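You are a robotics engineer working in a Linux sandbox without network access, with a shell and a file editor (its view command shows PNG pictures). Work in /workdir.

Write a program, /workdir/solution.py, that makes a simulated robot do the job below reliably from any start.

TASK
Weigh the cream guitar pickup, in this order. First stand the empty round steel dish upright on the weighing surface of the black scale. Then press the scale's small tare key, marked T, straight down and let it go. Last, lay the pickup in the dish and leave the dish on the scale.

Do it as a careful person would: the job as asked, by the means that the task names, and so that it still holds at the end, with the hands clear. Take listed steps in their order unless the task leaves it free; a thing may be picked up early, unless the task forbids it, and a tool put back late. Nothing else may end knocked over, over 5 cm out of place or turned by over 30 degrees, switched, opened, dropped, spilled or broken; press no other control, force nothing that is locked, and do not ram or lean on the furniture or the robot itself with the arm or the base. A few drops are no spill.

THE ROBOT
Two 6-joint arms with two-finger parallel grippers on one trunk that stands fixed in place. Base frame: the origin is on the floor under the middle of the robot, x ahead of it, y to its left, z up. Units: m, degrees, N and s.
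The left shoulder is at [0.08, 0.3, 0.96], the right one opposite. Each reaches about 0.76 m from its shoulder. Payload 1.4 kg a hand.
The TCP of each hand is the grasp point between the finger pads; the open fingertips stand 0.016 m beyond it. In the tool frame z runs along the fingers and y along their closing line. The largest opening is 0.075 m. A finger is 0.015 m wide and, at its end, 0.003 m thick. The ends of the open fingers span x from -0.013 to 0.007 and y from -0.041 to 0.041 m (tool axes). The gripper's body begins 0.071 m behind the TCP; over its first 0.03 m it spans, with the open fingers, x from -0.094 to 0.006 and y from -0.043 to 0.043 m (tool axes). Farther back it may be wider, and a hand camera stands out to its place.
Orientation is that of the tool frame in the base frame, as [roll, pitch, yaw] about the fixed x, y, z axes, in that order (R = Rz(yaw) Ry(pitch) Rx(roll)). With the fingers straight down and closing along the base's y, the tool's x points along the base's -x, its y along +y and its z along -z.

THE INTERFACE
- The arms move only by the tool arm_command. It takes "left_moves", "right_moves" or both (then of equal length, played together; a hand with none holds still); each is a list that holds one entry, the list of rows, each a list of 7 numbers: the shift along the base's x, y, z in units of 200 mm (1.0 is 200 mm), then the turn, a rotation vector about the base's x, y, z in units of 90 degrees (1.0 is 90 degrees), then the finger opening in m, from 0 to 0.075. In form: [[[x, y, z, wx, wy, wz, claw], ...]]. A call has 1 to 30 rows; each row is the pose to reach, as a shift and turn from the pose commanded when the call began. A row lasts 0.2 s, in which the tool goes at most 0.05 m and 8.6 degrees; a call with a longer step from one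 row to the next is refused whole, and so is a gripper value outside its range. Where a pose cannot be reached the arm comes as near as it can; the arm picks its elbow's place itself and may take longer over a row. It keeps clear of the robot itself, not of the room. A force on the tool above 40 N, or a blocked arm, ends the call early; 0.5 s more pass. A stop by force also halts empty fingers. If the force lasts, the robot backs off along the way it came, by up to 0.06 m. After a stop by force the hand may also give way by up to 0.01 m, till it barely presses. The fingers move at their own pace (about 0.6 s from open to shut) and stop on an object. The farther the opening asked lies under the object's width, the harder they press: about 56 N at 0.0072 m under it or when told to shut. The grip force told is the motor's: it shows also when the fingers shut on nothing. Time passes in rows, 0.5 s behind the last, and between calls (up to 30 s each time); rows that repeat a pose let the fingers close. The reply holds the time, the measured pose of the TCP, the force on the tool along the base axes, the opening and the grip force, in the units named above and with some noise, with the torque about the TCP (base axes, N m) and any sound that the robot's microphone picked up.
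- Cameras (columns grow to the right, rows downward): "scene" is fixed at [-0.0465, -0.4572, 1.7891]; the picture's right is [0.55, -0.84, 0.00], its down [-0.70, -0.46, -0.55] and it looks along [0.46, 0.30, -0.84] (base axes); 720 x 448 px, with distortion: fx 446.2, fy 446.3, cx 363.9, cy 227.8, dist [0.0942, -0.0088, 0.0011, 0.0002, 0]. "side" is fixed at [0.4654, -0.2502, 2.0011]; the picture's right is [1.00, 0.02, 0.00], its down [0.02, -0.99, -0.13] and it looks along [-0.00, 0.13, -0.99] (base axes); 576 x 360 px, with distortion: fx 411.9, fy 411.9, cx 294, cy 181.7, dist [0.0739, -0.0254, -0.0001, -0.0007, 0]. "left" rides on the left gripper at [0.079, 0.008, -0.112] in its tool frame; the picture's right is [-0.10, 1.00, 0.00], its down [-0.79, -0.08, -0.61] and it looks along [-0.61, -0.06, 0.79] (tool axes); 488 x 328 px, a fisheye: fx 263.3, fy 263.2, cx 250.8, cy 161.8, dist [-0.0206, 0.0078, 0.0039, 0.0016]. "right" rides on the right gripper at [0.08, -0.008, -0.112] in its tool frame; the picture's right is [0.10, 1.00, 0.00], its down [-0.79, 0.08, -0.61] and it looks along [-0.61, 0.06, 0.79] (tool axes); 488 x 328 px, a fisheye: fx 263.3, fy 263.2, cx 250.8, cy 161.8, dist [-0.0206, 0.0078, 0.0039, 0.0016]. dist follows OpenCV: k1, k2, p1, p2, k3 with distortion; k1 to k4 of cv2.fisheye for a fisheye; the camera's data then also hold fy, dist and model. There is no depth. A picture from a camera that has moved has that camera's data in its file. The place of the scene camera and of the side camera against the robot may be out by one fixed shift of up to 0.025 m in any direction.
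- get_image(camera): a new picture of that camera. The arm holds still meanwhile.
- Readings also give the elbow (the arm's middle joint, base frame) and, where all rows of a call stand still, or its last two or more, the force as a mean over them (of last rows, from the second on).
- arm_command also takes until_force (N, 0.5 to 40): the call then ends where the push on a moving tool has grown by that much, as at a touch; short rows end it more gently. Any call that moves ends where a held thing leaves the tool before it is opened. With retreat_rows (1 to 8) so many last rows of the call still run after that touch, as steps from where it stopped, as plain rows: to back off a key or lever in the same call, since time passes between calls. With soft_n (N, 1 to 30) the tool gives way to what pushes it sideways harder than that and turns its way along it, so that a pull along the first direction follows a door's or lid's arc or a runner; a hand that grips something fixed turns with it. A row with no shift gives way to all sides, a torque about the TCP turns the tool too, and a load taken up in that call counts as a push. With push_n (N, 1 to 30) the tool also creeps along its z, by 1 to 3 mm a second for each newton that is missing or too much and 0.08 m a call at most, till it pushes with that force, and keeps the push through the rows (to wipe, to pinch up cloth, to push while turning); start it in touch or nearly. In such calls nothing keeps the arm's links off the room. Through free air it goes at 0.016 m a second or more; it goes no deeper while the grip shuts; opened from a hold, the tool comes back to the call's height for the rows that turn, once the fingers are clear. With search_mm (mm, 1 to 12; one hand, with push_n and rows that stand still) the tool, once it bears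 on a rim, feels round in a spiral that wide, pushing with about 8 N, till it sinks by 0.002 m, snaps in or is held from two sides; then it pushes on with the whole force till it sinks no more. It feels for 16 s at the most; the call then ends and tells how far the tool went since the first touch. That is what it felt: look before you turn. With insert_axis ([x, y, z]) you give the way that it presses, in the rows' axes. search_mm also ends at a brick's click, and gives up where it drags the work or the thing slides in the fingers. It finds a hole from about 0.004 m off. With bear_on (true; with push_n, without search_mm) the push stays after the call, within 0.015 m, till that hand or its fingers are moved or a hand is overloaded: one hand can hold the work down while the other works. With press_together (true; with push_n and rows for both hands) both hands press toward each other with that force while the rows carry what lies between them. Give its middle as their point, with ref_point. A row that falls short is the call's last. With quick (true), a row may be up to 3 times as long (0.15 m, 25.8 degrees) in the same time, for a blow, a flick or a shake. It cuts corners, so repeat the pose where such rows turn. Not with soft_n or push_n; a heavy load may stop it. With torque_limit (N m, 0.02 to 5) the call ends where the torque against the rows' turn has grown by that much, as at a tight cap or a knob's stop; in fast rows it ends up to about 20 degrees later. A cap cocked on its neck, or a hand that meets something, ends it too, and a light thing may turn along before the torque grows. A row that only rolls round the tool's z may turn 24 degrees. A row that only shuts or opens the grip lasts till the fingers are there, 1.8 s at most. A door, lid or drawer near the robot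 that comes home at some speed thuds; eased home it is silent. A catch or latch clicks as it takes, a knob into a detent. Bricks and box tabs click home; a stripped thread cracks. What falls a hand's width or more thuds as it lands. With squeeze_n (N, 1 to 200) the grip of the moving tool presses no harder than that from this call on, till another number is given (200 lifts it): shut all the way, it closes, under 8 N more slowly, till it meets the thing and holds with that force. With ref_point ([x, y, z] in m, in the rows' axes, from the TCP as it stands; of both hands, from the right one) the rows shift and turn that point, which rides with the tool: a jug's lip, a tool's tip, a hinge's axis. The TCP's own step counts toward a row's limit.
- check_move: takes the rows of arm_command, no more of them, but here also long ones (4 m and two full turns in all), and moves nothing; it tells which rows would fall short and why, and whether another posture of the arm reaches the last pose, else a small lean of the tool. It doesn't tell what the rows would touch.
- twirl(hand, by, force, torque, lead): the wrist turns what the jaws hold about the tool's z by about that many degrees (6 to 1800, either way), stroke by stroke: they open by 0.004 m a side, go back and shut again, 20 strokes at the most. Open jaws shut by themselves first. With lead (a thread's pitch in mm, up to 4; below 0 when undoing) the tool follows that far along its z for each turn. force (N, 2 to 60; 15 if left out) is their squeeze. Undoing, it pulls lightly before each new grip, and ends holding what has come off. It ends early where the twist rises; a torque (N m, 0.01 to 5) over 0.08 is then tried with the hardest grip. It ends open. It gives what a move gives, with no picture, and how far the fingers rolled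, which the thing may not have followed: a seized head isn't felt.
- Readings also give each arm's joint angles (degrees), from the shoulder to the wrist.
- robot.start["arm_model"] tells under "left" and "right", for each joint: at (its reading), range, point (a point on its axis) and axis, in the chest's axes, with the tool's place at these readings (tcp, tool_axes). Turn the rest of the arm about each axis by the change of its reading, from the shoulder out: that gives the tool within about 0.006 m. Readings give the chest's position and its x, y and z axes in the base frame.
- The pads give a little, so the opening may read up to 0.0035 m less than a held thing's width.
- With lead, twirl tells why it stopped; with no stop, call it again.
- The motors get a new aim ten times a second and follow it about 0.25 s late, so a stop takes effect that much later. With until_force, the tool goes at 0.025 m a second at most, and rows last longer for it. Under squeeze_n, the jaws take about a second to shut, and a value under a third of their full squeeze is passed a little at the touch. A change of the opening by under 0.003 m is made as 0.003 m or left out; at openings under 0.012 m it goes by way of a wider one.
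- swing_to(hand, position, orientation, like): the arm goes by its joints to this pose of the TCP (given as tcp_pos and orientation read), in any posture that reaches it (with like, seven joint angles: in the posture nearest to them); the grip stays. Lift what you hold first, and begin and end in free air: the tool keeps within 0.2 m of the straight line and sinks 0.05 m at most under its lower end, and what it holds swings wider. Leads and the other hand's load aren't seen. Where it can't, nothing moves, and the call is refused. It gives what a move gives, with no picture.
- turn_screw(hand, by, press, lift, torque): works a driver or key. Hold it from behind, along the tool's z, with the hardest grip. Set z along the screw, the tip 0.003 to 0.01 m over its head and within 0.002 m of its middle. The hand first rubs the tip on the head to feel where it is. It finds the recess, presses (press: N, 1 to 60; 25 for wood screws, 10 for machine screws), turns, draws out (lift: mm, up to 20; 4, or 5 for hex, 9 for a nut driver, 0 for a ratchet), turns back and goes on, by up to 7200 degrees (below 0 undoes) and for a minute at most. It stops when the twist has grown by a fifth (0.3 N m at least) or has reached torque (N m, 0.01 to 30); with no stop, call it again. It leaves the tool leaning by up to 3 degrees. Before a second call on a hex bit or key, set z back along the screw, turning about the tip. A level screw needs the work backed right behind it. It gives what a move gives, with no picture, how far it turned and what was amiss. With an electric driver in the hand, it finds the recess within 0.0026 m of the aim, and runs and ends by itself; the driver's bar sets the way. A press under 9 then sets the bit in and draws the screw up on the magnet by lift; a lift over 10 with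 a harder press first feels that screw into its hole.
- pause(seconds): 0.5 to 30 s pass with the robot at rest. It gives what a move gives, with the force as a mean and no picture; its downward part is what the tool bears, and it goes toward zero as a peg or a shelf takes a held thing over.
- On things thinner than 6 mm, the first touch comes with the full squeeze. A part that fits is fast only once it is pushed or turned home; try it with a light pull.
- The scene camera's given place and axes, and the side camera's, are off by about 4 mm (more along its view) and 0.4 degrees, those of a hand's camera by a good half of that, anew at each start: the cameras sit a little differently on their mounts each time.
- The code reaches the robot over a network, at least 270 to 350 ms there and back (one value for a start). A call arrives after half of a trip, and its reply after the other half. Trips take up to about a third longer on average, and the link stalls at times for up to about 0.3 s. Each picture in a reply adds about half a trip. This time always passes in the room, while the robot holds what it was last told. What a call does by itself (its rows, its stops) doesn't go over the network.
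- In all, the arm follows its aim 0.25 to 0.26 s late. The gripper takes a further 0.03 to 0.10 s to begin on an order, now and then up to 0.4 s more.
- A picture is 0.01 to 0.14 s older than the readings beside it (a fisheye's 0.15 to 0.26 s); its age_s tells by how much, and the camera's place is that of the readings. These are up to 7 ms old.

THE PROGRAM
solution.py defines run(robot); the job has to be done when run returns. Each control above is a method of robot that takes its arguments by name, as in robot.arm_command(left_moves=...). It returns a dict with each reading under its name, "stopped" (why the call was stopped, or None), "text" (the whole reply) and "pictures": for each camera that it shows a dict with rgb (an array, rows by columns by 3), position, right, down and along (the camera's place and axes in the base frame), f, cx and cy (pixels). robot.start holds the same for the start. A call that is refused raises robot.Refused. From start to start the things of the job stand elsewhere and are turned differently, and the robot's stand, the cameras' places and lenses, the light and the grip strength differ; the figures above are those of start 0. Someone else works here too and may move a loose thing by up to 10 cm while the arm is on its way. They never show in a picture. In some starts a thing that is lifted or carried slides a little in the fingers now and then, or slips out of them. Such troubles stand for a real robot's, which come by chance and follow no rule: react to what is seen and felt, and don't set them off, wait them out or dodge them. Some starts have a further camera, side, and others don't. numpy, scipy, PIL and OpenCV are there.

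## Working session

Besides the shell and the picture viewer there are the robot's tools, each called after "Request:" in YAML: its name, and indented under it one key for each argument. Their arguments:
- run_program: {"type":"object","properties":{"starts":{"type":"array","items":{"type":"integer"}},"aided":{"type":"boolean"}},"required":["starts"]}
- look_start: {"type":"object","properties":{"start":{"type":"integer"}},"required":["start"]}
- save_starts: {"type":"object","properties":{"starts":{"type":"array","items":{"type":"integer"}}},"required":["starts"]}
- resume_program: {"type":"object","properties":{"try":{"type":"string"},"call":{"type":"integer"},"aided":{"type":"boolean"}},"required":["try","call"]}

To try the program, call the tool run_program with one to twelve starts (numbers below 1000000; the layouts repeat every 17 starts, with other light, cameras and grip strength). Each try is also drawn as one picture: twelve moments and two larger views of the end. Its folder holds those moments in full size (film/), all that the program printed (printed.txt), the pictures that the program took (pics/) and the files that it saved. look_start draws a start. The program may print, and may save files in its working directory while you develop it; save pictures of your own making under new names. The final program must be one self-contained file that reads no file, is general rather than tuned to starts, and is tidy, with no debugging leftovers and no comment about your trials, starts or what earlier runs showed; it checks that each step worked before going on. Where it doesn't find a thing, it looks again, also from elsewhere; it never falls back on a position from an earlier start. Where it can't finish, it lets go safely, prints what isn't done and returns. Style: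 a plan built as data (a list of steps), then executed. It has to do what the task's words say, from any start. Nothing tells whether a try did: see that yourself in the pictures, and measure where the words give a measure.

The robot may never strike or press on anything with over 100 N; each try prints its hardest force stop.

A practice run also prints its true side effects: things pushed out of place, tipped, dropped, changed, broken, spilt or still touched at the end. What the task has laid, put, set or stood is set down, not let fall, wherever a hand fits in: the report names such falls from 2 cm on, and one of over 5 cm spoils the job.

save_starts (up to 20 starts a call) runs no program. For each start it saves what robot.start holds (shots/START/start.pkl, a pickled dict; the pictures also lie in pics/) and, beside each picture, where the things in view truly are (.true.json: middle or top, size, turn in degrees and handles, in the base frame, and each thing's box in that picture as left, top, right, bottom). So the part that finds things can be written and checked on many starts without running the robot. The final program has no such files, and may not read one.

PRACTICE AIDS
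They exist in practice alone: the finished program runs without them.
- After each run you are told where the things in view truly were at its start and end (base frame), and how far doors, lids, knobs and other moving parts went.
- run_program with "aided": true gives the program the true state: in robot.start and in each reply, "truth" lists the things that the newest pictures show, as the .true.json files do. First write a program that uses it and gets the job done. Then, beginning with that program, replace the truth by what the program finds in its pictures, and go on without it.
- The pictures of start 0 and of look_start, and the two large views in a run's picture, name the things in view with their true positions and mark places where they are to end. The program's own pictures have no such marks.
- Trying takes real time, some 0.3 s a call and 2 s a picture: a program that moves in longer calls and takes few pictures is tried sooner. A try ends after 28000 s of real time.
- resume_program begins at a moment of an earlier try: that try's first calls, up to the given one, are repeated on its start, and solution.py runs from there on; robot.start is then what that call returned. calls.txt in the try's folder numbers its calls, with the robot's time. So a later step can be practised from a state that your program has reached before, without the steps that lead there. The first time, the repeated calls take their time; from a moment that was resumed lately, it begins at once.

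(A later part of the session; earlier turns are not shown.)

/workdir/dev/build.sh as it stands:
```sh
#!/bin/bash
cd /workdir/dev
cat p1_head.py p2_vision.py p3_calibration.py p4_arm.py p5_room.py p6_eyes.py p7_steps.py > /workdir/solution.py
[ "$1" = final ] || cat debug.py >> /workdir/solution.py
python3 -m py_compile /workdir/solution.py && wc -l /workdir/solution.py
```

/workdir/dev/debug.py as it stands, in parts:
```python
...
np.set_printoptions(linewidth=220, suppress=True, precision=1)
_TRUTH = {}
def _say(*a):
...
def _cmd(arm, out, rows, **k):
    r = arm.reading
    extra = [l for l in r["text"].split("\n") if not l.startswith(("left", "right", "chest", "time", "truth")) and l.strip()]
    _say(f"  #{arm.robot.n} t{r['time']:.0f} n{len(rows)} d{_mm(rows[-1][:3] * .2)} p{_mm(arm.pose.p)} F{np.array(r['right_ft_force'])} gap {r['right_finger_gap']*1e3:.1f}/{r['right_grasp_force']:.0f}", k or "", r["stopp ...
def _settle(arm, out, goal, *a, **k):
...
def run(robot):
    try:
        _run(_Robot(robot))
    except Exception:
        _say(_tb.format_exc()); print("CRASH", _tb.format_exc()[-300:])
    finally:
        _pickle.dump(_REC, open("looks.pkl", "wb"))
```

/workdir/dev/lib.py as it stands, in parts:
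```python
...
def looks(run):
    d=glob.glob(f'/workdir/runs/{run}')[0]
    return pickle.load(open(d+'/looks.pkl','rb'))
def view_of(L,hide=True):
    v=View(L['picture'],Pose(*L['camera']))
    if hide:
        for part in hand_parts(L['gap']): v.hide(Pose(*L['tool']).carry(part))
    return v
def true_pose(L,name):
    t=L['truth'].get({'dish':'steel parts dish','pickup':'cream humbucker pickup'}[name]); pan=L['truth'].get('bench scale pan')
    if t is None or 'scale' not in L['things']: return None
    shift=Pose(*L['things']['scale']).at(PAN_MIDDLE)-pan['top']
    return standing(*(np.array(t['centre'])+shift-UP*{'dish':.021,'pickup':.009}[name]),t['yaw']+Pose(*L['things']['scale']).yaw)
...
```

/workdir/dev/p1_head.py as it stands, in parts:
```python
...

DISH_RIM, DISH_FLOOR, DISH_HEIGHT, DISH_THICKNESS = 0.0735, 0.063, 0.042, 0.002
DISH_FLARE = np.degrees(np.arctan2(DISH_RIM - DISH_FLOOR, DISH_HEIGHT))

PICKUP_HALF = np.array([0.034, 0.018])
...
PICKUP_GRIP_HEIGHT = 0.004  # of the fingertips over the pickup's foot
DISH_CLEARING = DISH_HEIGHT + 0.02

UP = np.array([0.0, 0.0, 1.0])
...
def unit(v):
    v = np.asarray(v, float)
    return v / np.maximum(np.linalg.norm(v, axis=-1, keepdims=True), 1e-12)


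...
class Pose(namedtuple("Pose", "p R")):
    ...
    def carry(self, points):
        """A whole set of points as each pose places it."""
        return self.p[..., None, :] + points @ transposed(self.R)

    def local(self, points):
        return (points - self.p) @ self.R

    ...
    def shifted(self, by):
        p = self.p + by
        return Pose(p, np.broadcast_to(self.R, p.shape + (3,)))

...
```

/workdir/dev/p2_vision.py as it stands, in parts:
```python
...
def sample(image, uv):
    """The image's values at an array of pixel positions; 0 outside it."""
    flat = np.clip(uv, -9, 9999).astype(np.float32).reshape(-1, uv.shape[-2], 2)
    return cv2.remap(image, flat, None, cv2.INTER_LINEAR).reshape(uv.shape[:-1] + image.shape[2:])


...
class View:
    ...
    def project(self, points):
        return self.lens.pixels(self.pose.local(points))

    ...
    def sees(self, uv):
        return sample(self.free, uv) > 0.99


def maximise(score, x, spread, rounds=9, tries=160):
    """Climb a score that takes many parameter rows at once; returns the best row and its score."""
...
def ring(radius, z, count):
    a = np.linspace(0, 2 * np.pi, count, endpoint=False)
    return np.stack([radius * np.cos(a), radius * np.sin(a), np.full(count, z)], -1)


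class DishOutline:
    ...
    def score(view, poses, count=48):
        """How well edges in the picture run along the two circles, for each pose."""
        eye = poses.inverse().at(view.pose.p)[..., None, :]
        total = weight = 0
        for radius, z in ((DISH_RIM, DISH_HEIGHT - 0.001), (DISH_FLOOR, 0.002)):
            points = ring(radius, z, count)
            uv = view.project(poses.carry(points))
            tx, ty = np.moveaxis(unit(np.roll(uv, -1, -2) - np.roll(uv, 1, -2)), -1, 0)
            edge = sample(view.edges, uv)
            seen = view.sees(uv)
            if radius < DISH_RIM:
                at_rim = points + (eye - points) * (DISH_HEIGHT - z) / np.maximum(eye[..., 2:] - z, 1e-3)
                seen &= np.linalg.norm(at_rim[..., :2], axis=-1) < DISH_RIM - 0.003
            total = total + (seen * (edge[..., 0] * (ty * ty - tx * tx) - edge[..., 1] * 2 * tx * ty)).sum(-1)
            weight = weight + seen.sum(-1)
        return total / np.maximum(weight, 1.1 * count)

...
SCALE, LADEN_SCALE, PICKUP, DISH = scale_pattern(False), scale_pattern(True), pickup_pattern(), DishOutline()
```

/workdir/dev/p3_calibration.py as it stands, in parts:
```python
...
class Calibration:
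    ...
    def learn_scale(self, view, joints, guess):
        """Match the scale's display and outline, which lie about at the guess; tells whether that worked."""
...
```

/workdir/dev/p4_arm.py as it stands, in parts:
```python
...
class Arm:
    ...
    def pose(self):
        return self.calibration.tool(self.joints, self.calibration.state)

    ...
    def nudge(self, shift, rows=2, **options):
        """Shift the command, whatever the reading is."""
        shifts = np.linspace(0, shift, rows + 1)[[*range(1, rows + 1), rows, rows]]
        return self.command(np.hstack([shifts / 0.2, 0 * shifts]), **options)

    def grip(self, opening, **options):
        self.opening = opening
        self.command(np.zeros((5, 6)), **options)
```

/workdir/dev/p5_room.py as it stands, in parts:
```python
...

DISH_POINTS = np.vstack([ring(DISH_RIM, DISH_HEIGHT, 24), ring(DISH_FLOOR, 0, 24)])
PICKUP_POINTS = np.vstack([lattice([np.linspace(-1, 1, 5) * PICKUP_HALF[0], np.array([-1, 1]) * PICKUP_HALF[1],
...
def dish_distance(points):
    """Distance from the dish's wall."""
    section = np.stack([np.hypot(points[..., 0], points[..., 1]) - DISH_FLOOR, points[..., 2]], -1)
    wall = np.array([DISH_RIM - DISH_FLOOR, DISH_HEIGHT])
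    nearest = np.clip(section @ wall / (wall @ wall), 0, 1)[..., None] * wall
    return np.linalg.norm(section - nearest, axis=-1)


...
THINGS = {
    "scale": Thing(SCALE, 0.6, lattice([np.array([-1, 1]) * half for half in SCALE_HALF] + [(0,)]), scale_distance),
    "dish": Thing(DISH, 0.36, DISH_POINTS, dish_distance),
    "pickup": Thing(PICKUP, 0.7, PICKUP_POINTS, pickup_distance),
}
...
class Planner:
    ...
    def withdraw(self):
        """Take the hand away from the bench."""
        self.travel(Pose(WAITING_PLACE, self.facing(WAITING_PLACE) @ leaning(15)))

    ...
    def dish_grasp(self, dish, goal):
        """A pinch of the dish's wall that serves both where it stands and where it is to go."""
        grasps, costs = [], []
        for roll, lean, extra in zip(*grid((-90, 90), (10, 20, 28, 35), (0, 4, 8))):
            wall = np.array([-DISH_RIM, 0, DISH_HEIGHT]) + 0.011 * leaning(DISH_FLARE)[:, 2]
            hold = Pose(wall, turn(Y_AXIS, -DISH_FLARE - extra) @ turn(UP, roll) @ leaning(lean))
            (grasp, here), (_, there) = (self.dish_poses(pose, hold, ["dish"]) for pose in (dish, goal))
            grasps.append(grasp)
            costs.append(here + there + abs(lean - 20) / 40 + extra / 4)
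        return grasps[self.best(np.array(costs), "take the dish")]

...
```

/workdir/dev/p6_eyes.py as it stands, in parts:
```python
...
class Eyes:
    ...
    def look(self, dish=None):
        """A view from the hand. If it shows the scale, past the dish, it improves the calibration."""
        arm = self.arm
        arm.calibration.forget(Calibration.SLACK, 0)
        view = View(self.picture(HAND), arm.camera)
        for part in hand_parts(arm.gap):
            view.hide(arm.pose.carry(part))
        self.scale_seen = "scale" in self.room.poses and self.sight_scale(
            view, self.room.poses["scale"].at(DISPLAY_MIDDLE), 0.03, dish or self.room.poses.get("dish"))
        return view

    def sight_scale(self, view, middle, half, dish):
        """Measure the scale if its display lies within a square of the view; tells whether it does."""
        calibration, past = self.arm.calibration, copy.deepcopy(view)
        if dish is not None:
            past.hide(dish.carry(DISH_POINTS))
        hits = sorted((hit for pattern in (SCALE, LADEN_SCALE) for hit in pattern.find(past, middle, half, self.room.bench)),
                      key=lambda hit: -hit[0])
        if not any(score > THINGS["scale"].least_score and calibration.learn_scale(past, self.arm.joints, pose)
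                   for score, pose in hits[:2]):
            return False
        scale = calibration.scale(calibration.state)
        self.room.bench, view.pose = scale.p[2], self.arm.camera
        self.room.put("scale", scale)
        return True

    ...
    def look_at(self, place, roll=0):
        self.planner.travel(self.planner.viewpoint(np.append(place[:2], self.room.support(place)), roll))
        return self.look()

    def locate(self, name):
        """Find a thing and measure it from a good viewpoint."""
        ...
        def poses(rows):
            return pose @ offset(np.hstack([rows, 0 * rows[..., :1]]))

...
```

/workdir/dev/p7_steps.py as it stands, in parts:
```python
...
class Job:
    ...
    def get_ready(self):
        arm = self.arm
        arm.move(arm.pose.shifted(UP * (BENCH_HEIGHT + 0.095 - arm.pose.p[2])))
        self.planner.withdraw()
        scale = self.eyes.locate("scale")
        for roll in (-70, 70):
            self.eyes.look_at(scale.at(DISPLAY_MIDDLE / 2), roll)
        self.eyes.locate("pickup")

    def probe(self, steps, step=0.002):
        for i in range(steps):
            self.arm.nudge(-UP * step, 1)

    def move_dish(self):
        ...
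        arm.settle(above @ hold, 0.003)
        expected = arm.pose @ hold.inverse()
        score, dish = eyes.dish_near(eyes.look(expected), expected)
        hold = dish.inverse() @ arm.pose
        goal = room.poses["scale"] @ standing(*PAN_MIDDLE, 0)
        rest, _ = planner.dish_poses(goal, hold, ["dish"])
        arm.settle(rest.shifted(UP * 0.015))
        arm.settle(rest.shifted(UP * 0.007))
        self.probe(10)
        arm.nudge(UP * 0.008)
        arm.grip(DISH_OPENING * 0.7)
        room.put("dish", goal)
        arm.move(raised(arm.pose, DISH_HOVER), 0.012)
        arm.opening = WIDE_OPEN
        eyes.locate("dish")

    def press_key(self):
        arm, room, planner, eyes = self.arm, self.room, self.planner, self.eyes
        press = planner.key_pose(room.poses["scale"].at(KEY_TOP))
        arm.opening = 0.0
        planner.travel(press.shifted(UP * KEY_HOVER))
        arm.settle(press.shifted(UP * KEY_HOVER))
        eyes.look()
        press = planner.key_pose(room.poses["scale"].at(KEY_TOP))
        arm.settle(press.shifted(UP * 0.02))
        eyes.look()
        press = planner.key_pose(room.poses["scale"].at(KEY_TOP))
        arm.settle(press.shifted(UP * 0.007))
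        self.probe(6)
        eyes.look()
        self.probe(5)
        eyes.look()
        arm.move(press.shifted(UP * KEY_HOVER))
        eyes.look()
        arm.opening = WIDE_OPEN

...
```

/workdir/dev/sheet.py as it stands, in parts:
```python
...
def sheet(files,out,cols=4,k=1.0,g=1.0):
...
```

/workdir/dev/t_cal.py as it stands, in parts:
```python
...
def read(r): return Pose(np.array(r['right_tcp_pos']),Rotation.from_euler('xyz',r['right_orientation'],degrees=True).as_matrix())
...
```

View /workdir/view/s.png

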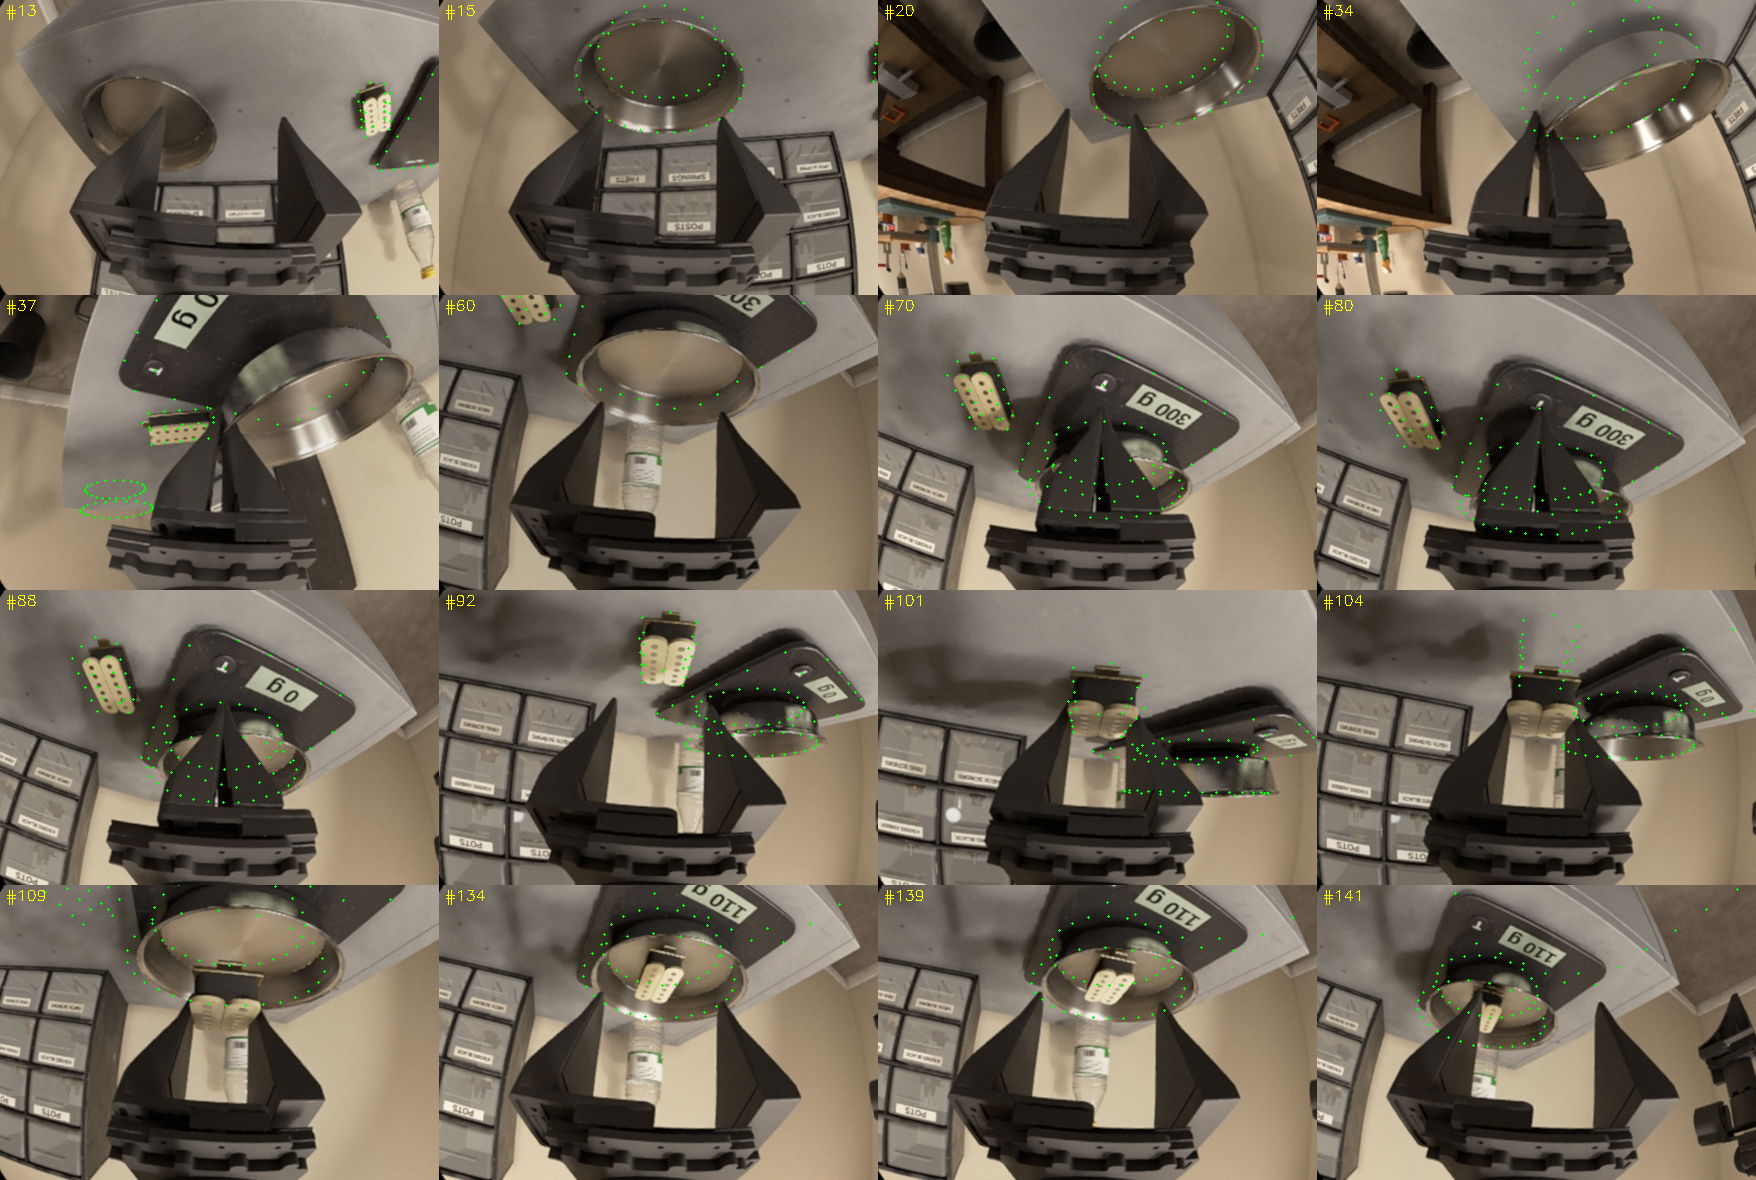

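```bash
cd /workdir/dev; cat > z1.py <<'E'
from lib import *
Ls={L['n']:L for L in looks('006_start7')}
ims=[]
for n,(x0,y0) in ((15,(130,0)),(20,(225,0)),(34,(230,20)),(37,(225,20)),(101,(250,100)),(60,(140,0))):
    L=Ls[n]; im=L['picture']['rgb'][y0:y0+170,x0:x0+240,::-1]; im=(255*(im/255.)**.7).astype(np.uint8)
    ims.append(cv2.resize(im,(840,595),interpolation=cv2.INTER_CUBIC))
    print(n,L['truth']['steel parts dish'])
sheet(ims,'../view/s.png',2)
E
python3 z1.py
```

```text
15 {'name': 'steel parts dish', 'centre': [0.563, -0.461, 0.921], 'size': [0.15, 0.146, 0.042], 'yaw': -154.0, 'tilt': 0, 'foot_top_z': [0.9, 0.942]}
20 {'name': 'steel parts dish', 'centre': [0.563, -0.461, 0.921], 'size': [0.15, 0.146, 0.042], 'yaw': -154.0, 'tilt': 0, 'foot_top_z': [0.9, 0.942]}
34 {'name': 'steel parts dish', 'centre': [0.562, -0.454, 0.958], 'size': [0.15, 0.146, 0.042], 'yaw': -159.0, 'tilt': 3, 'foot_top_z': [0.932, 0.985]}
37 {'name': 'steel parts dish', 'centre': [0.593, -0.06, 0.966], 'size': [0.15, 0.146, 0.042], 'yaw': -108.0, 'tilt': 5, 'foot_top_z': [0.939, 0.993]}
101 {'name': 'steel parts dish', 'centre': [0.592, -0.059, 0.939], 'size': [0.15, 0.146, 0.042], 'yaw': -109.0, 'tilt': 0, 'foot_top_z': [0.918, 0.96]}
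60 {'name': 'steel parts dish', 'centre': [0.592, -0.059, 0.939], 'size': [0.15, 0.146, 0.042], 'yaw': -109.0, 'tilt': 0, 'foot_top_z': [0.918, 0.96]}
```

View /workdir/view/s.png

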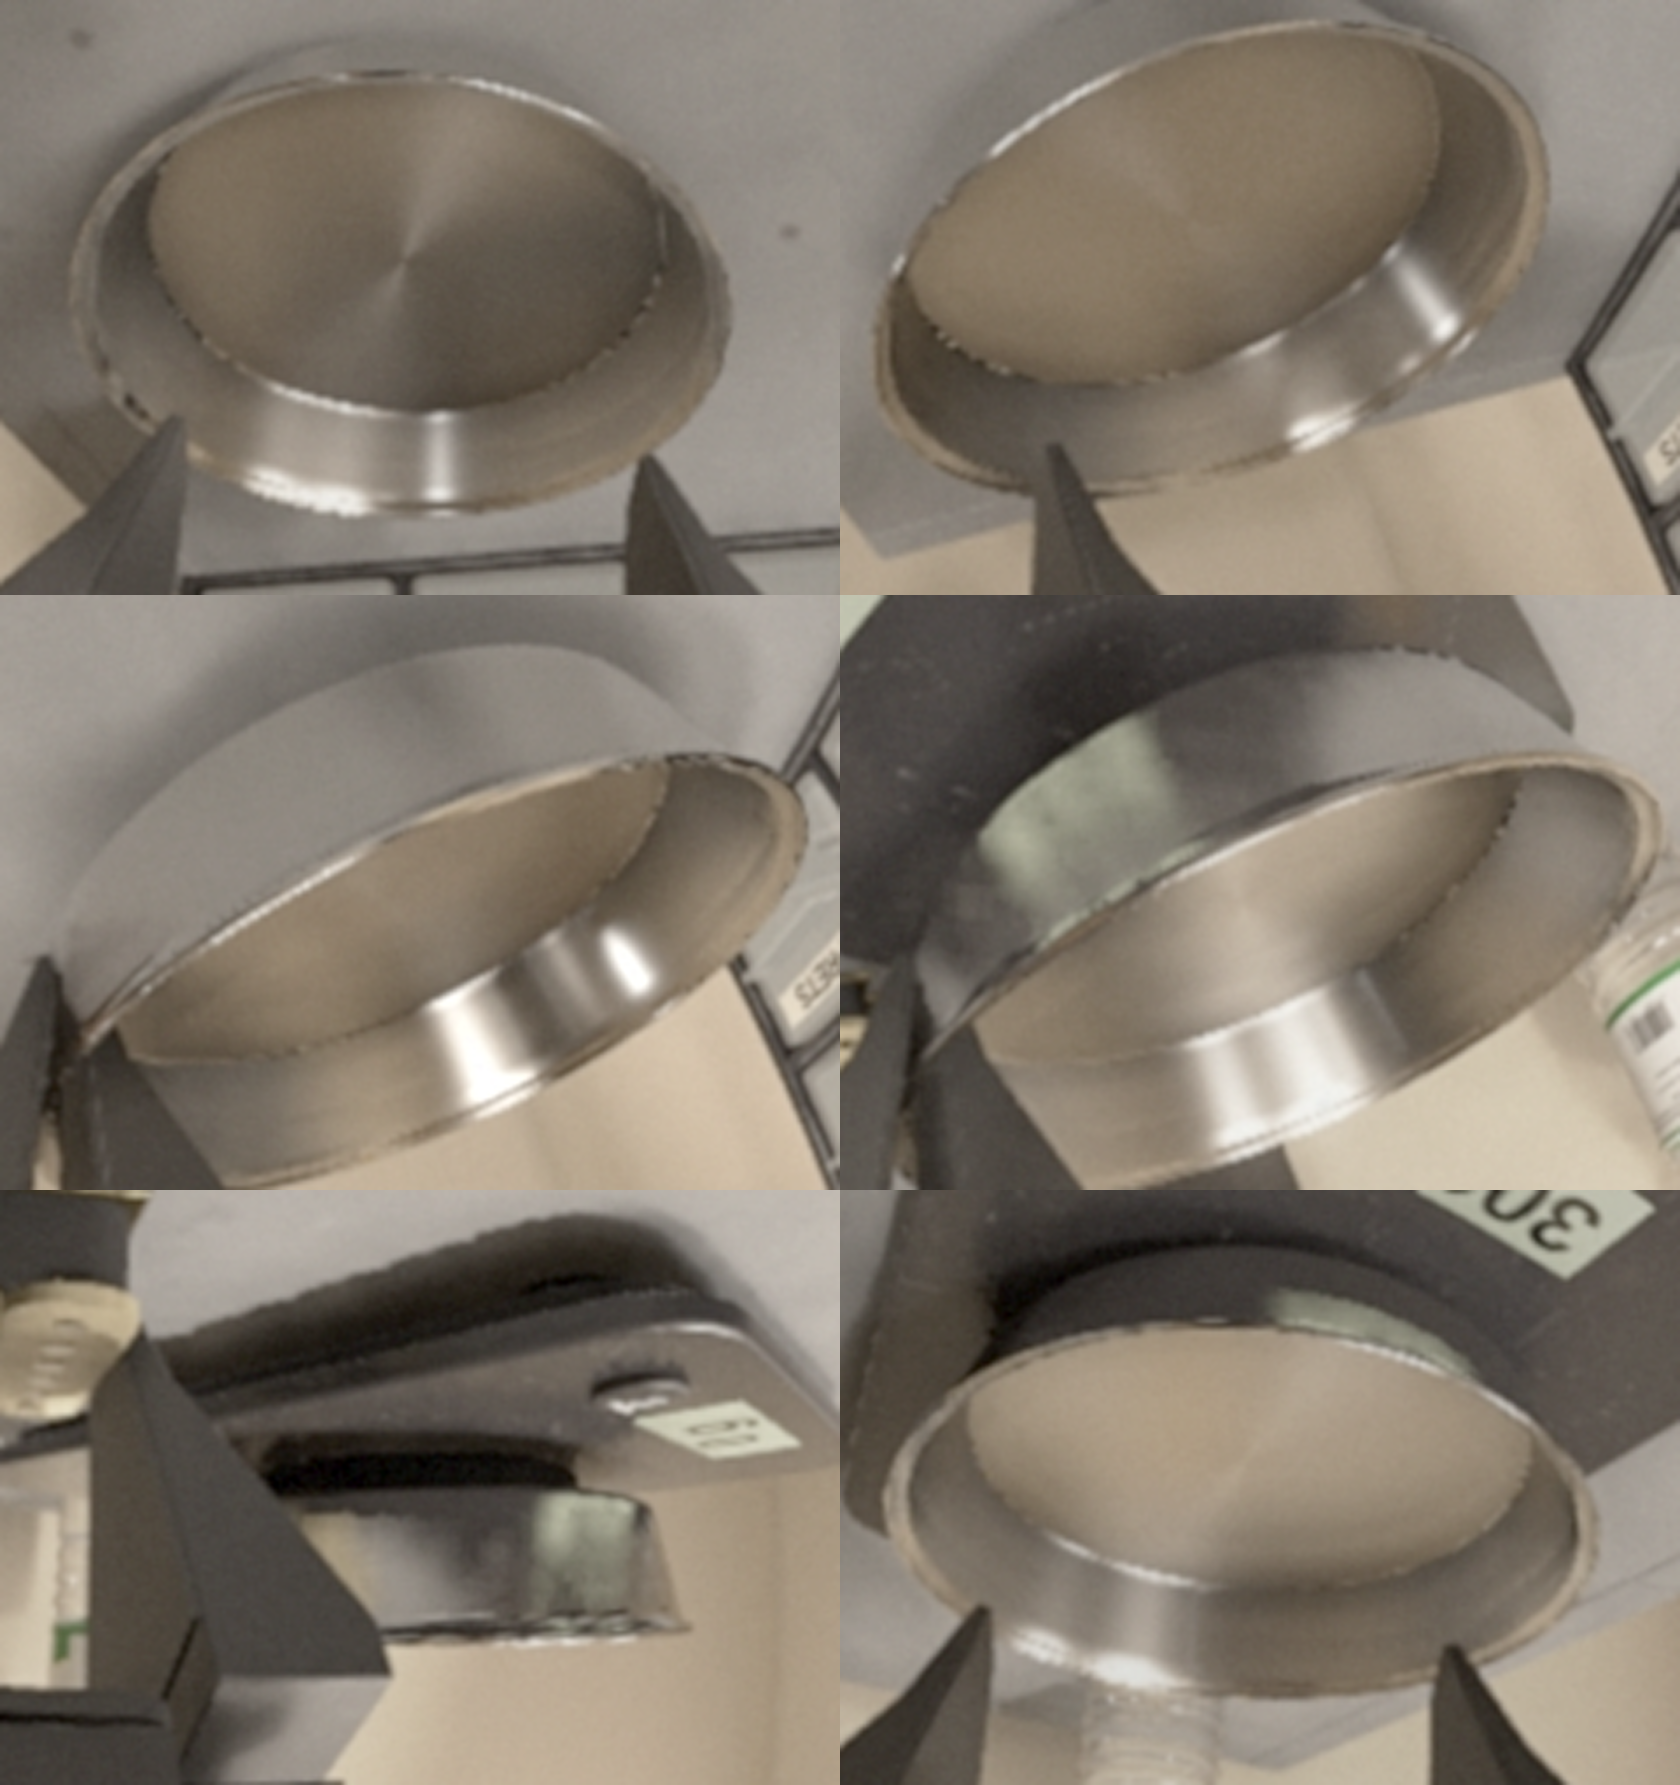

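```bash
cd /workdir/dev; cat > z2.py <<'E'
from lib import *
Ls={L['n']:L for L in looks('006_start7')}
def circ(view,pose,r,z,mode):
    pts=ring(r,z,96); uv=view.project(pose.carry(pts)); tx,ty=np.moveaxis(unit(np.roll(uv,-1,-2)-np.roll(uv,1,-2)),-1,0)
    e=sample(view.edges,uv); seen=view.sees(uv); eye=pose.local(view.pose.p)
    if mode=='floor':
        at=pts+(eye-pts)*(.042-z)/max(eye[2]-z,1e-3); seen&=np.linalg.norm(at[:,:2],axis=-1)<.068
    if mode=='base':
        seen&=(unit(pts[:,:2])@unit(eye[:2]))>.5
    return (seen*(e[...,0]*(ty*ty-tx*tx)-e[...,1]*2*tx*ty)).sum(),seen.sum()
V=[(view_of(Ls[n]),true_pose(Ls[n],'dish'),n) for n in (13,15,20,60,92,104,109) ]
V=[v for v in V if v[2]<100]
def tot(v,p,m): 
    a,b=circ(v,p,m[0],m[1],'rim'); c,d=circ(v,p,m[2],m[3],'floor'); return (a+c)/max(b+d,100)
m=np.array([.073,.0415,.063,.014]); P=[p for _,p,_ in V]
for it in range(4):
    for i,(v,p,n) in enumerate(V):
        r,s=maximise(lambda R:np.array([tot(v,p.shifted(x),m)-.01*(x[2]/.002)**2 for x in R]),P[i].p-p.p,[.002,.002,.001],7,50); P[i]=p.shifted(r)
        if it==3: print(n,r*1e3,s)
    m,s=maximise(lambda R:np.array([sum(tot(v[0],p,[x[0],.0415,x[2],x[3]]) for v,p in zip(V,P)) for x in R]),m,[.001,1e-6,.001,.001],7,50); print(m*1e3,s/len(V))
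for z in (.039,.040,.041,.042,.043):
    print(z,np.array([np.mean([np.divide(*circ(v[0],p,r,z,'rim')) for v,p in zip(V,P)]) for r in np.arange(.067,.078,.001)]))
for z in (.010,.012,.014,.016):
    print(z,np.array([np.mean([np.divide(*circ(v[0],p,r,z,'floor')) for v,p in zip(V[:4],P)]) for r in np.arange(.057,.068,.001)]))
ims=[]
for n,(x0,y0) in ((15,(130,0)),(20,(225,0)),(101,(250,100)),(92,(270,20))):
    L=Ls[n]; im=L['picture']['rgb'][y0:y0+170,x0:x0+210,::-1]; im=cv2.resize((255*(im/255.)**.6).astype(np.uint8),None,fx=4,fy=4,interpolation=cv2.INTER_CUBIC)
    p=dict((v[2],p) for v,p in zip(V,P)).get(n,true_pose(L,'dish'))
    for r,z,c in ((m[0],.0415,(0,255,0)),(m[2],m[3],(255,0,0)),(.045,0,(0,0,255))):
        for u in view_of(L).project(p.carry(ring(r,z,40))): cv2.circle(im,tuple(((u-[x0,y0]+.5)*4).astype(int).tolist()),1,c,-1)
    ims.append(im)
sheet(ims,'../view/s.png',2,.8)
E
python3 z2.py
```

```text
[73.14 41.5  62.84 12.54] 0.5047572411521172
[73.26 41.5  62.64 12.57] 0.5064374529610665
[73.4  41.5  62.83 11.89] 0.508137466994287
13 [ 4.02 -0.13  1.74] 0.5381919944066269
15 [ 4.5  -1.64  0.6 ] 0.5622349305126279
20 [ 5.22 -0.09 -0.09] 0.49892966458652377
60 [-2.76 -2.39  2.99] 0.5746604736008112
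92 [-3.42 -2.42 -1.28] 0.3356429507325142
[73.4  41.5  62.83 11.89] 0.5089344931051669
0.039 [0.25 0.32 0.39 0.43 0.45 0.45 0.44 0.42 0.39 0.35 0.31]
0.04 [0.27 0.32 0.36 0.4  0.43 0.47 0.49 0.47 0.44 0.4  0.34]
0.041 [0.27 0.31 0.33 0.37 0.42 0.48 0.53 0.53 0.48 0.43 0.36]
0.042 [0.25 0.29 0.32 0.36 0.42 0.5  0.56 0.56 0.51 0.44 0.37]
0.043 [0.24 0.28 0.32 0.36 0.41 0.49 0.54 0.55 0.51 0.44 0.36]
0.01 [0.31 0.33 0.35 0.37 0.4  0.43 0.47 0.49 0.48 0.44 0.4  0.34]
0.012 [0.34 0.36 0.39 0.41 0.45 0.48 0.48 0.45 0.4  0.34 0.3  0.28]
0.014 [0.37 0.4  0.42 0.44 0.45 0.44 0.41 0.35 0.31 0.28 0.26 0.25]
0.016 [0.38 0.39 0.4  0.4  0.38 0.36 0.33 0.3  0.27 0.24 0.21 0.19]
```

View /workdir/view/s.png

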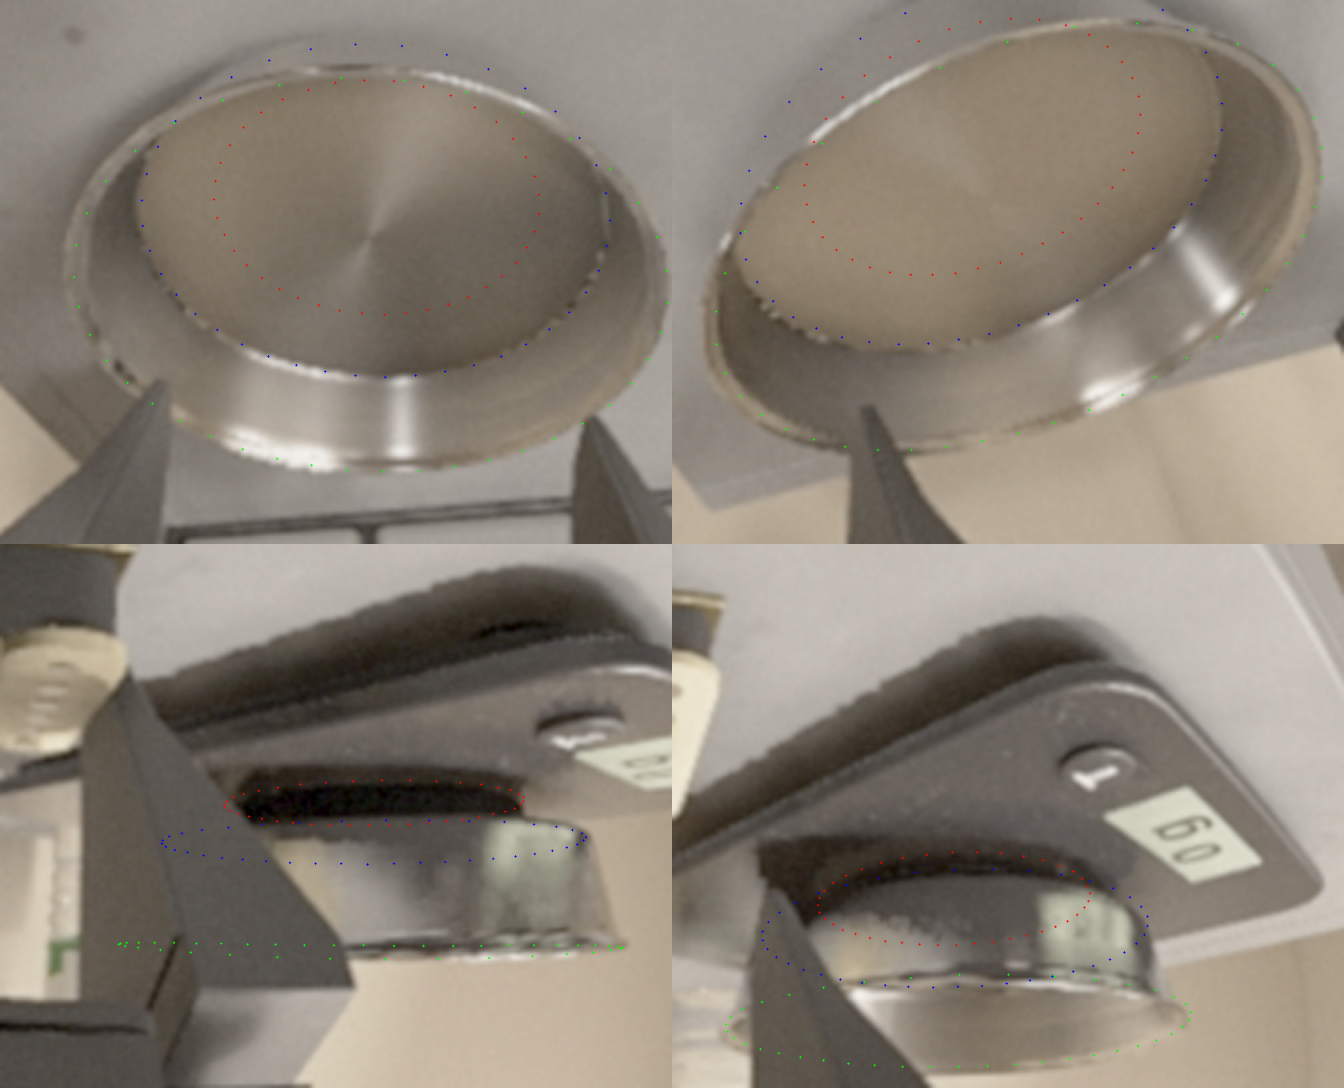

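```bash
cd /workdir/dev; python3 - <<'E'
import re
def sub(f,a,b,n=1):
    s=open(f).read(); assert a in s,(f,a); open(f,'w').write(s.replace(a,b))
sub('p1_head.py','''DISH_RIM, DISH_FLOOR, DISH_HEIGHT, DISH_THICKNESS = 0.0735, 0.063, 0.042, 0.002
DISH_FLARE = np.degrees(np.arctan2(DISH_RIM - DISH_FLOOR, DISH_HEIGHT))
''','''# The dish, a flared bowl on a narrower foot, as circles of (radius, height).
DISH_RIM, DISH_FLOOR, DISH_FOOT = np.array([[0.0735, 0.042], [0.063, 0.012], [0.045, 0.0]])
DISH_WALL = np.array([0.0705, 0.042])  # the wall's top, under the rim's lip
DISH_FLARE = np.degrees(np.arctan2(*(DISH_WALL - DISH_FLOOR)))
DISH_INSIDE = 0.014  # the height at which a thing lies in it
''')
sub('p1_head.py','DISH_CLEARING = DISH_HEIGHT + 0.02','DISH_CLEARING = DISH_RIM[1] - DISH_INSIDE + 0.02')
sub('p2_vision.py','''        for radius, z in ((DISH_RIM, DISH_HEIGHT - 0.001), (DISH_FLOOR, 0.002)):
            points = ring(radius, z, count)
''','''        for circle in (DISH_RIM, DISH_FLOOR):
            points = ring(*circle, count)
''')
sub('p2_vision.py','''            if radius < DISH_RIM:
                at_rim = points + (eye - points) * (DISH_HEIGHT - z) / np.maximum(eye[..., 2:] - z, 1e-3)
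                seen &= np.linalg.norm(at_rim[..., :2], axis=-1) < DISH_RIM - 0.003
''','''            if circle is DISH_FLOOR:
                share = (DISH_RIM[1] - circle[1]) / np.maximum(eye[..., 2:] - circle[1], 1e-3)
                seen &= np.linalg.norm((points + (eye - points) * share)[..., :2], axis=-1) < DISH_WALL[0]
''')
sub('p5_room.py','np.vstack([ring(DISH_RIM, DISH_HEIGHT, 24), ring(DISH_FLOOR, 0, 24)])','np.vstack([ring(*circle, 16) for circle in (DISH_RIM, DISH_FLOOR, DISH_FOOT)])')
sub('p5_room.py','''    section = np.stack([np.hypot(points[..., 0], points[..., 1]) - DISH_FLOOR, points[..., 2]], -1)
    wall = np.array([DISH_RIM - DISH_FLOOR, DISH_HEIGHT])
''','''    section = np.stack([np.hypot(points[..., 0], points[..., 1]), points[..., 2]], -1) - DISH_FLOOR
    wall = DISH_WALL - DISH_FLOOR
''')
sub('p5_room.py','np.array([-DISH_RIM, 0, DISH_HEIGHT]) + 0.011 *','np.array([-DISH_WALL[0], 0, DISH_WALL[1]]) + 0.007 *')
sub('p5_room.py','DISH_THICKNESS','DISH_INSIDE')
sub('p6_eyes.py','''        self.scale_seen = "scale" in self.room.poses and self.sight_scale(''','''        self.scale_seen = "scale" in self.room.poses and self.sight_scale(''')
sub('p6_eyes.py','''calibration.learn_scale(past, self.arm.joints, pose)
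''','''calibration.learn_scale(past, self.arm.joints, pose) and abs(pose.yaw) < 90
''')
sub('p6_eyes.py','''score > THINGS["scale"].least_score and calibration.learn_scale(past, self.arm.joints, pose) and abs(pose.yaw) < 90''','''score > THINGS["scale"].least_score and abs(pose.yaw) < 90 and calibration.learn_scale(past, self.arm.joints, pose)''')
sub('p7_steps.py','self.probe(10)\n        arm.nudge(UP * 0.008)\n        arm.grip(DISH','self.probe(7, 0.004)\n        arm.nudge(UP * 0.008)\n        arm.grip(DISH')
sub('p7_steps.py','self.probe(10)\n','self.probe(5, 0.004)\n')
sub('p7_steps.py','''        self.probe(6)
        eyes.look()
        self.probe(5)
        eyes.look()
''','''        self.probe(5, 0.004)
''')
sub('p7_steps.py','''        eyes.locate("pickup")
        planner.withdraw()''','''        eyes.look_at(room.poses["dish"].p)
        eyes.look_at(room.poses["dish"].p, 60)
        planner.withdraw()''')
sub('debug.py','''    r = arm.reading
''','''    r = arm.reading
    _CMD.append(dict(n=arm.robot.n, rows=np.array(rows), k=k, read=tuple(arm.read_pose), joints=r["right_joint angles"], F=r["right_ft_force"], T=r["right_ft_torque"], gap=r["right_finger_gap"], stopped=r["stopped"], t=r["time"]))
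''')
sub('debug.py','_TRUTH = {}','_TRUTH, _CMD = {}, []')
sub('debug.py','''        _pickle.dump(_REC, open("looks.pkl", "wb"))''','''        _pickle.dump(_REC, open("looks.pkl", "wb"))
        _pickle.dump((_CMD, {k: v for k, v in robot.start.items() if k != "pictures"}), open("cmds.pkl", "wb"))''')
E
./build.sh
```

```text
1212 /workdir/solution.py
```

Request:
run_program:
  starts: [12,4,27]
  aided: true

```text
start 12: the program ran to its end; ended at 56 s after 17 calls; force stops 0; side effects: none; picture: runs/007_start12/film.png
truly, at the start (base frame, m): steel parts dish middle [0.612, -0.409, 0.921], turned 99.0 degrees; bench scale pan top [0.608, 0.031, 0.918], turned -90.0 degrees; bench scale tare button middle [0.504, -0.024, 0.919], slid to -0.0 (shut 0.0, open 0.002); cream humbucker pickup middle [0.586, -0.236, 0.909], turned -18.0 degrees; parts dish top [0.612, -0.409, 0.914], turned 99.0 degrees; bench scale middle [0.59, 0.031, 0.909], turned -90.0 degrees
truly, at the end (base frame, m): steel parts dish middle [0.538, -0.375, 0.921], turned 99.0 degrees; bench scale pan top [0.608, 0.031, 0.918], turned -90.0 degrees; bench scale tare button middle [0.504, -0.024, 0.919], slid to -0.0 (shut 0.0, open 0.002); cream humbucker pickup middle [0.586, -0.236, 0.909], turned -18.0 degrees; parts dish top [0.538, -0.375, 0.914], turned 99.0 degrees; amber control knob middle [0.795, -0.362, 0.993], turned -180.0 degrees; pickup ring screw middle [0.79, -0.339, 0.915], turned -171.0 degrees; potentiometer middle [0.794, -0.362, 1.073], turned 180.0 degrees; pickup ring screw middle [0.802, -0.385, 0.915], turned -180.0 degrees; third second parts cabinet drawer middle [0.813, -0.361, 1.002], slid to 0.0 (shut 0.0, open 0.125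); spare bridge post middle [0.812, -0.435, 0.995], turned 180.0 degrees; bottom second parts cabinet drawer middle [0.813, -0.361, 0.929], slid to 0.0 (shut 0.0, open 0.125); third third parts cabinet drawer middle [0.813, -0.458, 1.002], slid to 0.0 (shut 0.0, open 0.125); pickup ring screw middle [0.814, -0.36, 0.915], turned 171.0 degrees; tremolo spring middle [0.8, -0.482, 0.916], turned -171.0 degrees; second second parts cabinet drawer middle [0.813, -0.361, 1.075], slid to 0.0 (shut 0.0, open 0.125)
truly, parts that move: bench scale tare button slides from 0 (shut) to 2 (open) mm: -0 at the start, -0 to -0 on the way, -0 at the end; third second parts cabinet drawer slides from 0 (shut) to 125 (open) mm: 0 at the start, 0 to 0 on the way, 0 at the end; second second parts cabinet drawer slides from 0 (shut) to 125 (open) mm: 0 at the start, 0 to 0 on the way, 0 at the end; third left parts cabinet drawer slides from 0 (shut) to 125 (open) mm: 0 at the start, 0 to 0 on the way, 0 at the end; second left parts cabinet drawer slides from 0 (shut) to 125 (open) mm: 0 at the start, 0 to 0 on the way, 0 at the end; bottom second parts cabinet drawer slides from 0 (shut) to 125 (open) mm: 0 at the start, 0 to 0 on the way, 0 at the end; bottom left parts cabinet drawer slides from 0 (shut) to 125 (open) mm: 0 at the start, 0 to 0 on the way, 0 at the end; top left parts cabinet drawer slides from 0 (shut) to 125 (open) mm: 0 at the start, 0 to 0 on the way, 0 at the end
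CRASH                                                     ~~~~~^^^^^^
  File "solution.py", line 1001, in poses
    return pose @ offset(np.hstack([rows, 0 * rows[..., :1]]))
           ~~~~~^~~~~~~~~~~~~~~~~~~~~~~~~~~~~~~~~~~~~~~~~~~~~~
TypeError: unsupported operand type(s) for @: 'NoneType' and 'Pose'

start 4: the program ran to its end; ended at 230 s after 114 calls; force stops 0; side effects: none; picture: runs/007_start4/film.png
truly, at the start (base frame, m): steel parts dish middle [0.614, -0.358, 0.921], turned 29.0 degrees; bench scale pan top [0.572, -0.02, 0.918], turned -90.0 degrees; bench scale tare button middle [0.468, -0.075, 0.919], slid to -0.0 (shut 0.0, open 0.002); cream humbucker pickup middle [0.501, -0.218, 0.909], turned 178.0 degrees; parts dish top [0.614, -0.358, 0.914], turned 29.0 degrees; bench scale middle [0.554, -0.02, 0.909], turned -90.0 degrees
truly, at the end (base frame, m): steel parts dish middle [0.584, -0.017, 0.939], turned 64.0 degrees; bench scale pan top [0.572, -0.02, 0.918], turned -90.0 degrees; bench scale tare button middle [0.468, -0.075, 0.919], slid to -0.0 (shut 0.0, open 0.002); cream humbucker pickup middle [0.583, -0.02, 0.941], turned -152.0 degrees; parts dish top [0.584, -0.017, 0.932], turned 64.0 degrees; bench scale middle [0.554, -0.02, 0.909], turned -90.0 degrees; amber control knob middle [0.795, -0.362, 0.993], turned -180.0 degrees; black control knob middle [0.794, -0.265, 0.993], turned -180.0 degrees; third second parts cabinet drawer middle [0.813, -0.361, 1.002], slid to 0.0 (shut 0.0, open 0.125); second second parts cabinet drawer middle [0.813, -0.361, 1.075], slid to 0.0 (shut 0.0, open 0.125); third left parts cabinet drawer middle [0.813, -0.264, 1.002], slid to 0.0 (shut 0.0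, open 0.125); bottom second parts cabinet drawer middle [0.813, -0.361, 0.929], slid to 0.0 (shut 0.0, open 0.125); second left parts cabinet drawer middle [0.813, -0.264, 1.075], slid to 0.0 (shut 0.0, open 0.125); third third parts cabinet drawer middle [0.813, -0.458, 1.002], slid to 0.0 (shut 0.0, open 0.125); second third parts cabinet drawer middle [0.813, -0.458, 1.075], slid to 0.0 (shut 0.0, open 0.125); top second parts cabinet drawer middle [0.813, -0.361, 1.148], slid to 0.0 (shut 0.0, open 0.125)
truly, parts that move: bench scale tare button slides from 0 (shut) to 2 (open) mm: -0 at the start, -0 to 2 on the way, -0 at the end; third second parts cabinet drawer slides from 0 (shut) to 125 (open) mm: 0 at the start, 0 to 0 on the way, 0 at the end; second second parts cabinet drawer slides from 0 (shut) to 125 (open) mm: 0 at the start, 0 to 0 on the way, 0 at the end; third left parts cabinet drawer slides from 0 (shut) to 125 (open) mm: 0 at the start, 0 to 0 on the way, 0 at the end; second left parts cabinet drawer slides from 0 (shut) to 125 (open) mm: 0 at the start, 0 to 0 on the way, 0 at the end; bottom second parts cabinet drawer slides from 0 (shut) to 125 (open) mm: 0 at the start, 0 to 0 on the way, 0 at the end; third third parts cabinet drawer slides from 0 (shut) to 125 (open) mm: 0 at the start, 0 to 0 on the way, 0 at the end; bottom left parts cabinet drawer slides from 0 (shut) to 125 (open) mm: 0 at the start, 0 to 0 on the way, 0 at the end

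start 27: the program ran to its end; ended at 227 s after 120 calls; force stops 0; side effects: none; picture: runs/007_start27/film.png
truly, at the start (base frame, m): steel parts dish middle [0.568, -0.487, 0.921], turned 156.0 degrees; bench scale pan top [0.608, -0.116, 0.918], turned -90.0 degrees; bench scale tare button middle [0.504, -0.171, 0.919], slid to -0.0 (shut 0.0, open 0.002); cream humbucker pickup middle [0.535, -0.326, 0.909], turned 26.0 degrees; parts dish top [0.568, -0.487, 0.914], turned 156.0 degrees
truly, at the end (base frame, m): steel parts dish middle [0.616, -0.115, 0.939], turned -174.0 degrees; bench scale pan top [0.608, -0.115, 0.918], turned -90.0 degrees; bench scale tare button middle [0.504, -0.17, 0.919], slid to -0.0 (shut 0.0, open 0.002); cream humbucker pickup middle [0.614, -0.116, 0.941], turned 20.0 degrees; parts dish top [0.616, -0.115, 0.932], turned -174.0 degrees; bench scale middle [0.59, -0.115, 0.909], turned -90.0 degrees; amber control knob middle [0.795, -0.362, 0.993], turned -180.0 degrees; black control knob middle [0.794, -0.265, 0.993], turned -180.0 degrees; third second parts cabinet drawer middle [0.813, -0.361, 1.002], slid to 0.0 (shut 0.0, open 0.125); second second parts cabinet drawer middle [0.813, -0.361, 1.075], slid to 0.0 (shut 0.0, open 0.125); third left parts cabinet drawer middle [0.813, -0.264, 1.002], slid to 0.0 (shut 0.0, open 0.125); second left parts cabinet drawer middle [0.813, -0.264, 1.075], slid to 0.0 (shut 0.0, open 0.125); bottom second parts cabinet drawer middle [0.813, -0.361, 0.929], slid to 0.0 (shut 0.0, open 0.125); third third parts cabinet drawer middle [0.813, -0.458, 1.002], slid to 0.0 (shut 0.0, open 0.125); top second parts cabinet drawer middle [0.813,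 -0.361, 1.148], slid to 0.0 (shut 0.0, open 0.125); second third parts cabinet drawer middle [0.813, -0.458, 1.075], slid to 0.0 (shut 0.0, open 0.125)
truly, parts that move: bench scale tare button slides from 0 (shut) to 2 (open) mm: -0 at the start, -0 to 2 on the way, -0 at the end; third second parts cabinet drawer slides from 0 (shut) to 125 (open) mm: 0 at the start, 0 to 0 on the way, 0 at the end; second second parts cabinet drawer slides from 0 (shut) to 125 (open) mm: 0 at the start, 0 to 0 on the way, 0 at the end; third left parts cabinet drawer slides from 0 (shut) to 125 (open) mm: 0 at the start, 0 to 0 on the way, 0 at the end; bottom second parts cabinet drawer slides from 0 (shut) to 125 (open) mm: 0 at the start, 0 to 0 on the way, 0 at the end; second left parts cabinet drawer slides from 0 (shut) to 125 (open) mm: 0 at the start, 0 to 0 on the way, 0 at the end; third third parts cabinet drawer slides from 0 (shut) to 125 (open) mm: 0 at the start, 0 to 0 on the way, 0 at the end; bottom left parts cabinet drawer slides from 0 (shut) to 125 (open) mm: 0 at the start, 0 to 0 on the way, 0 at the end
```

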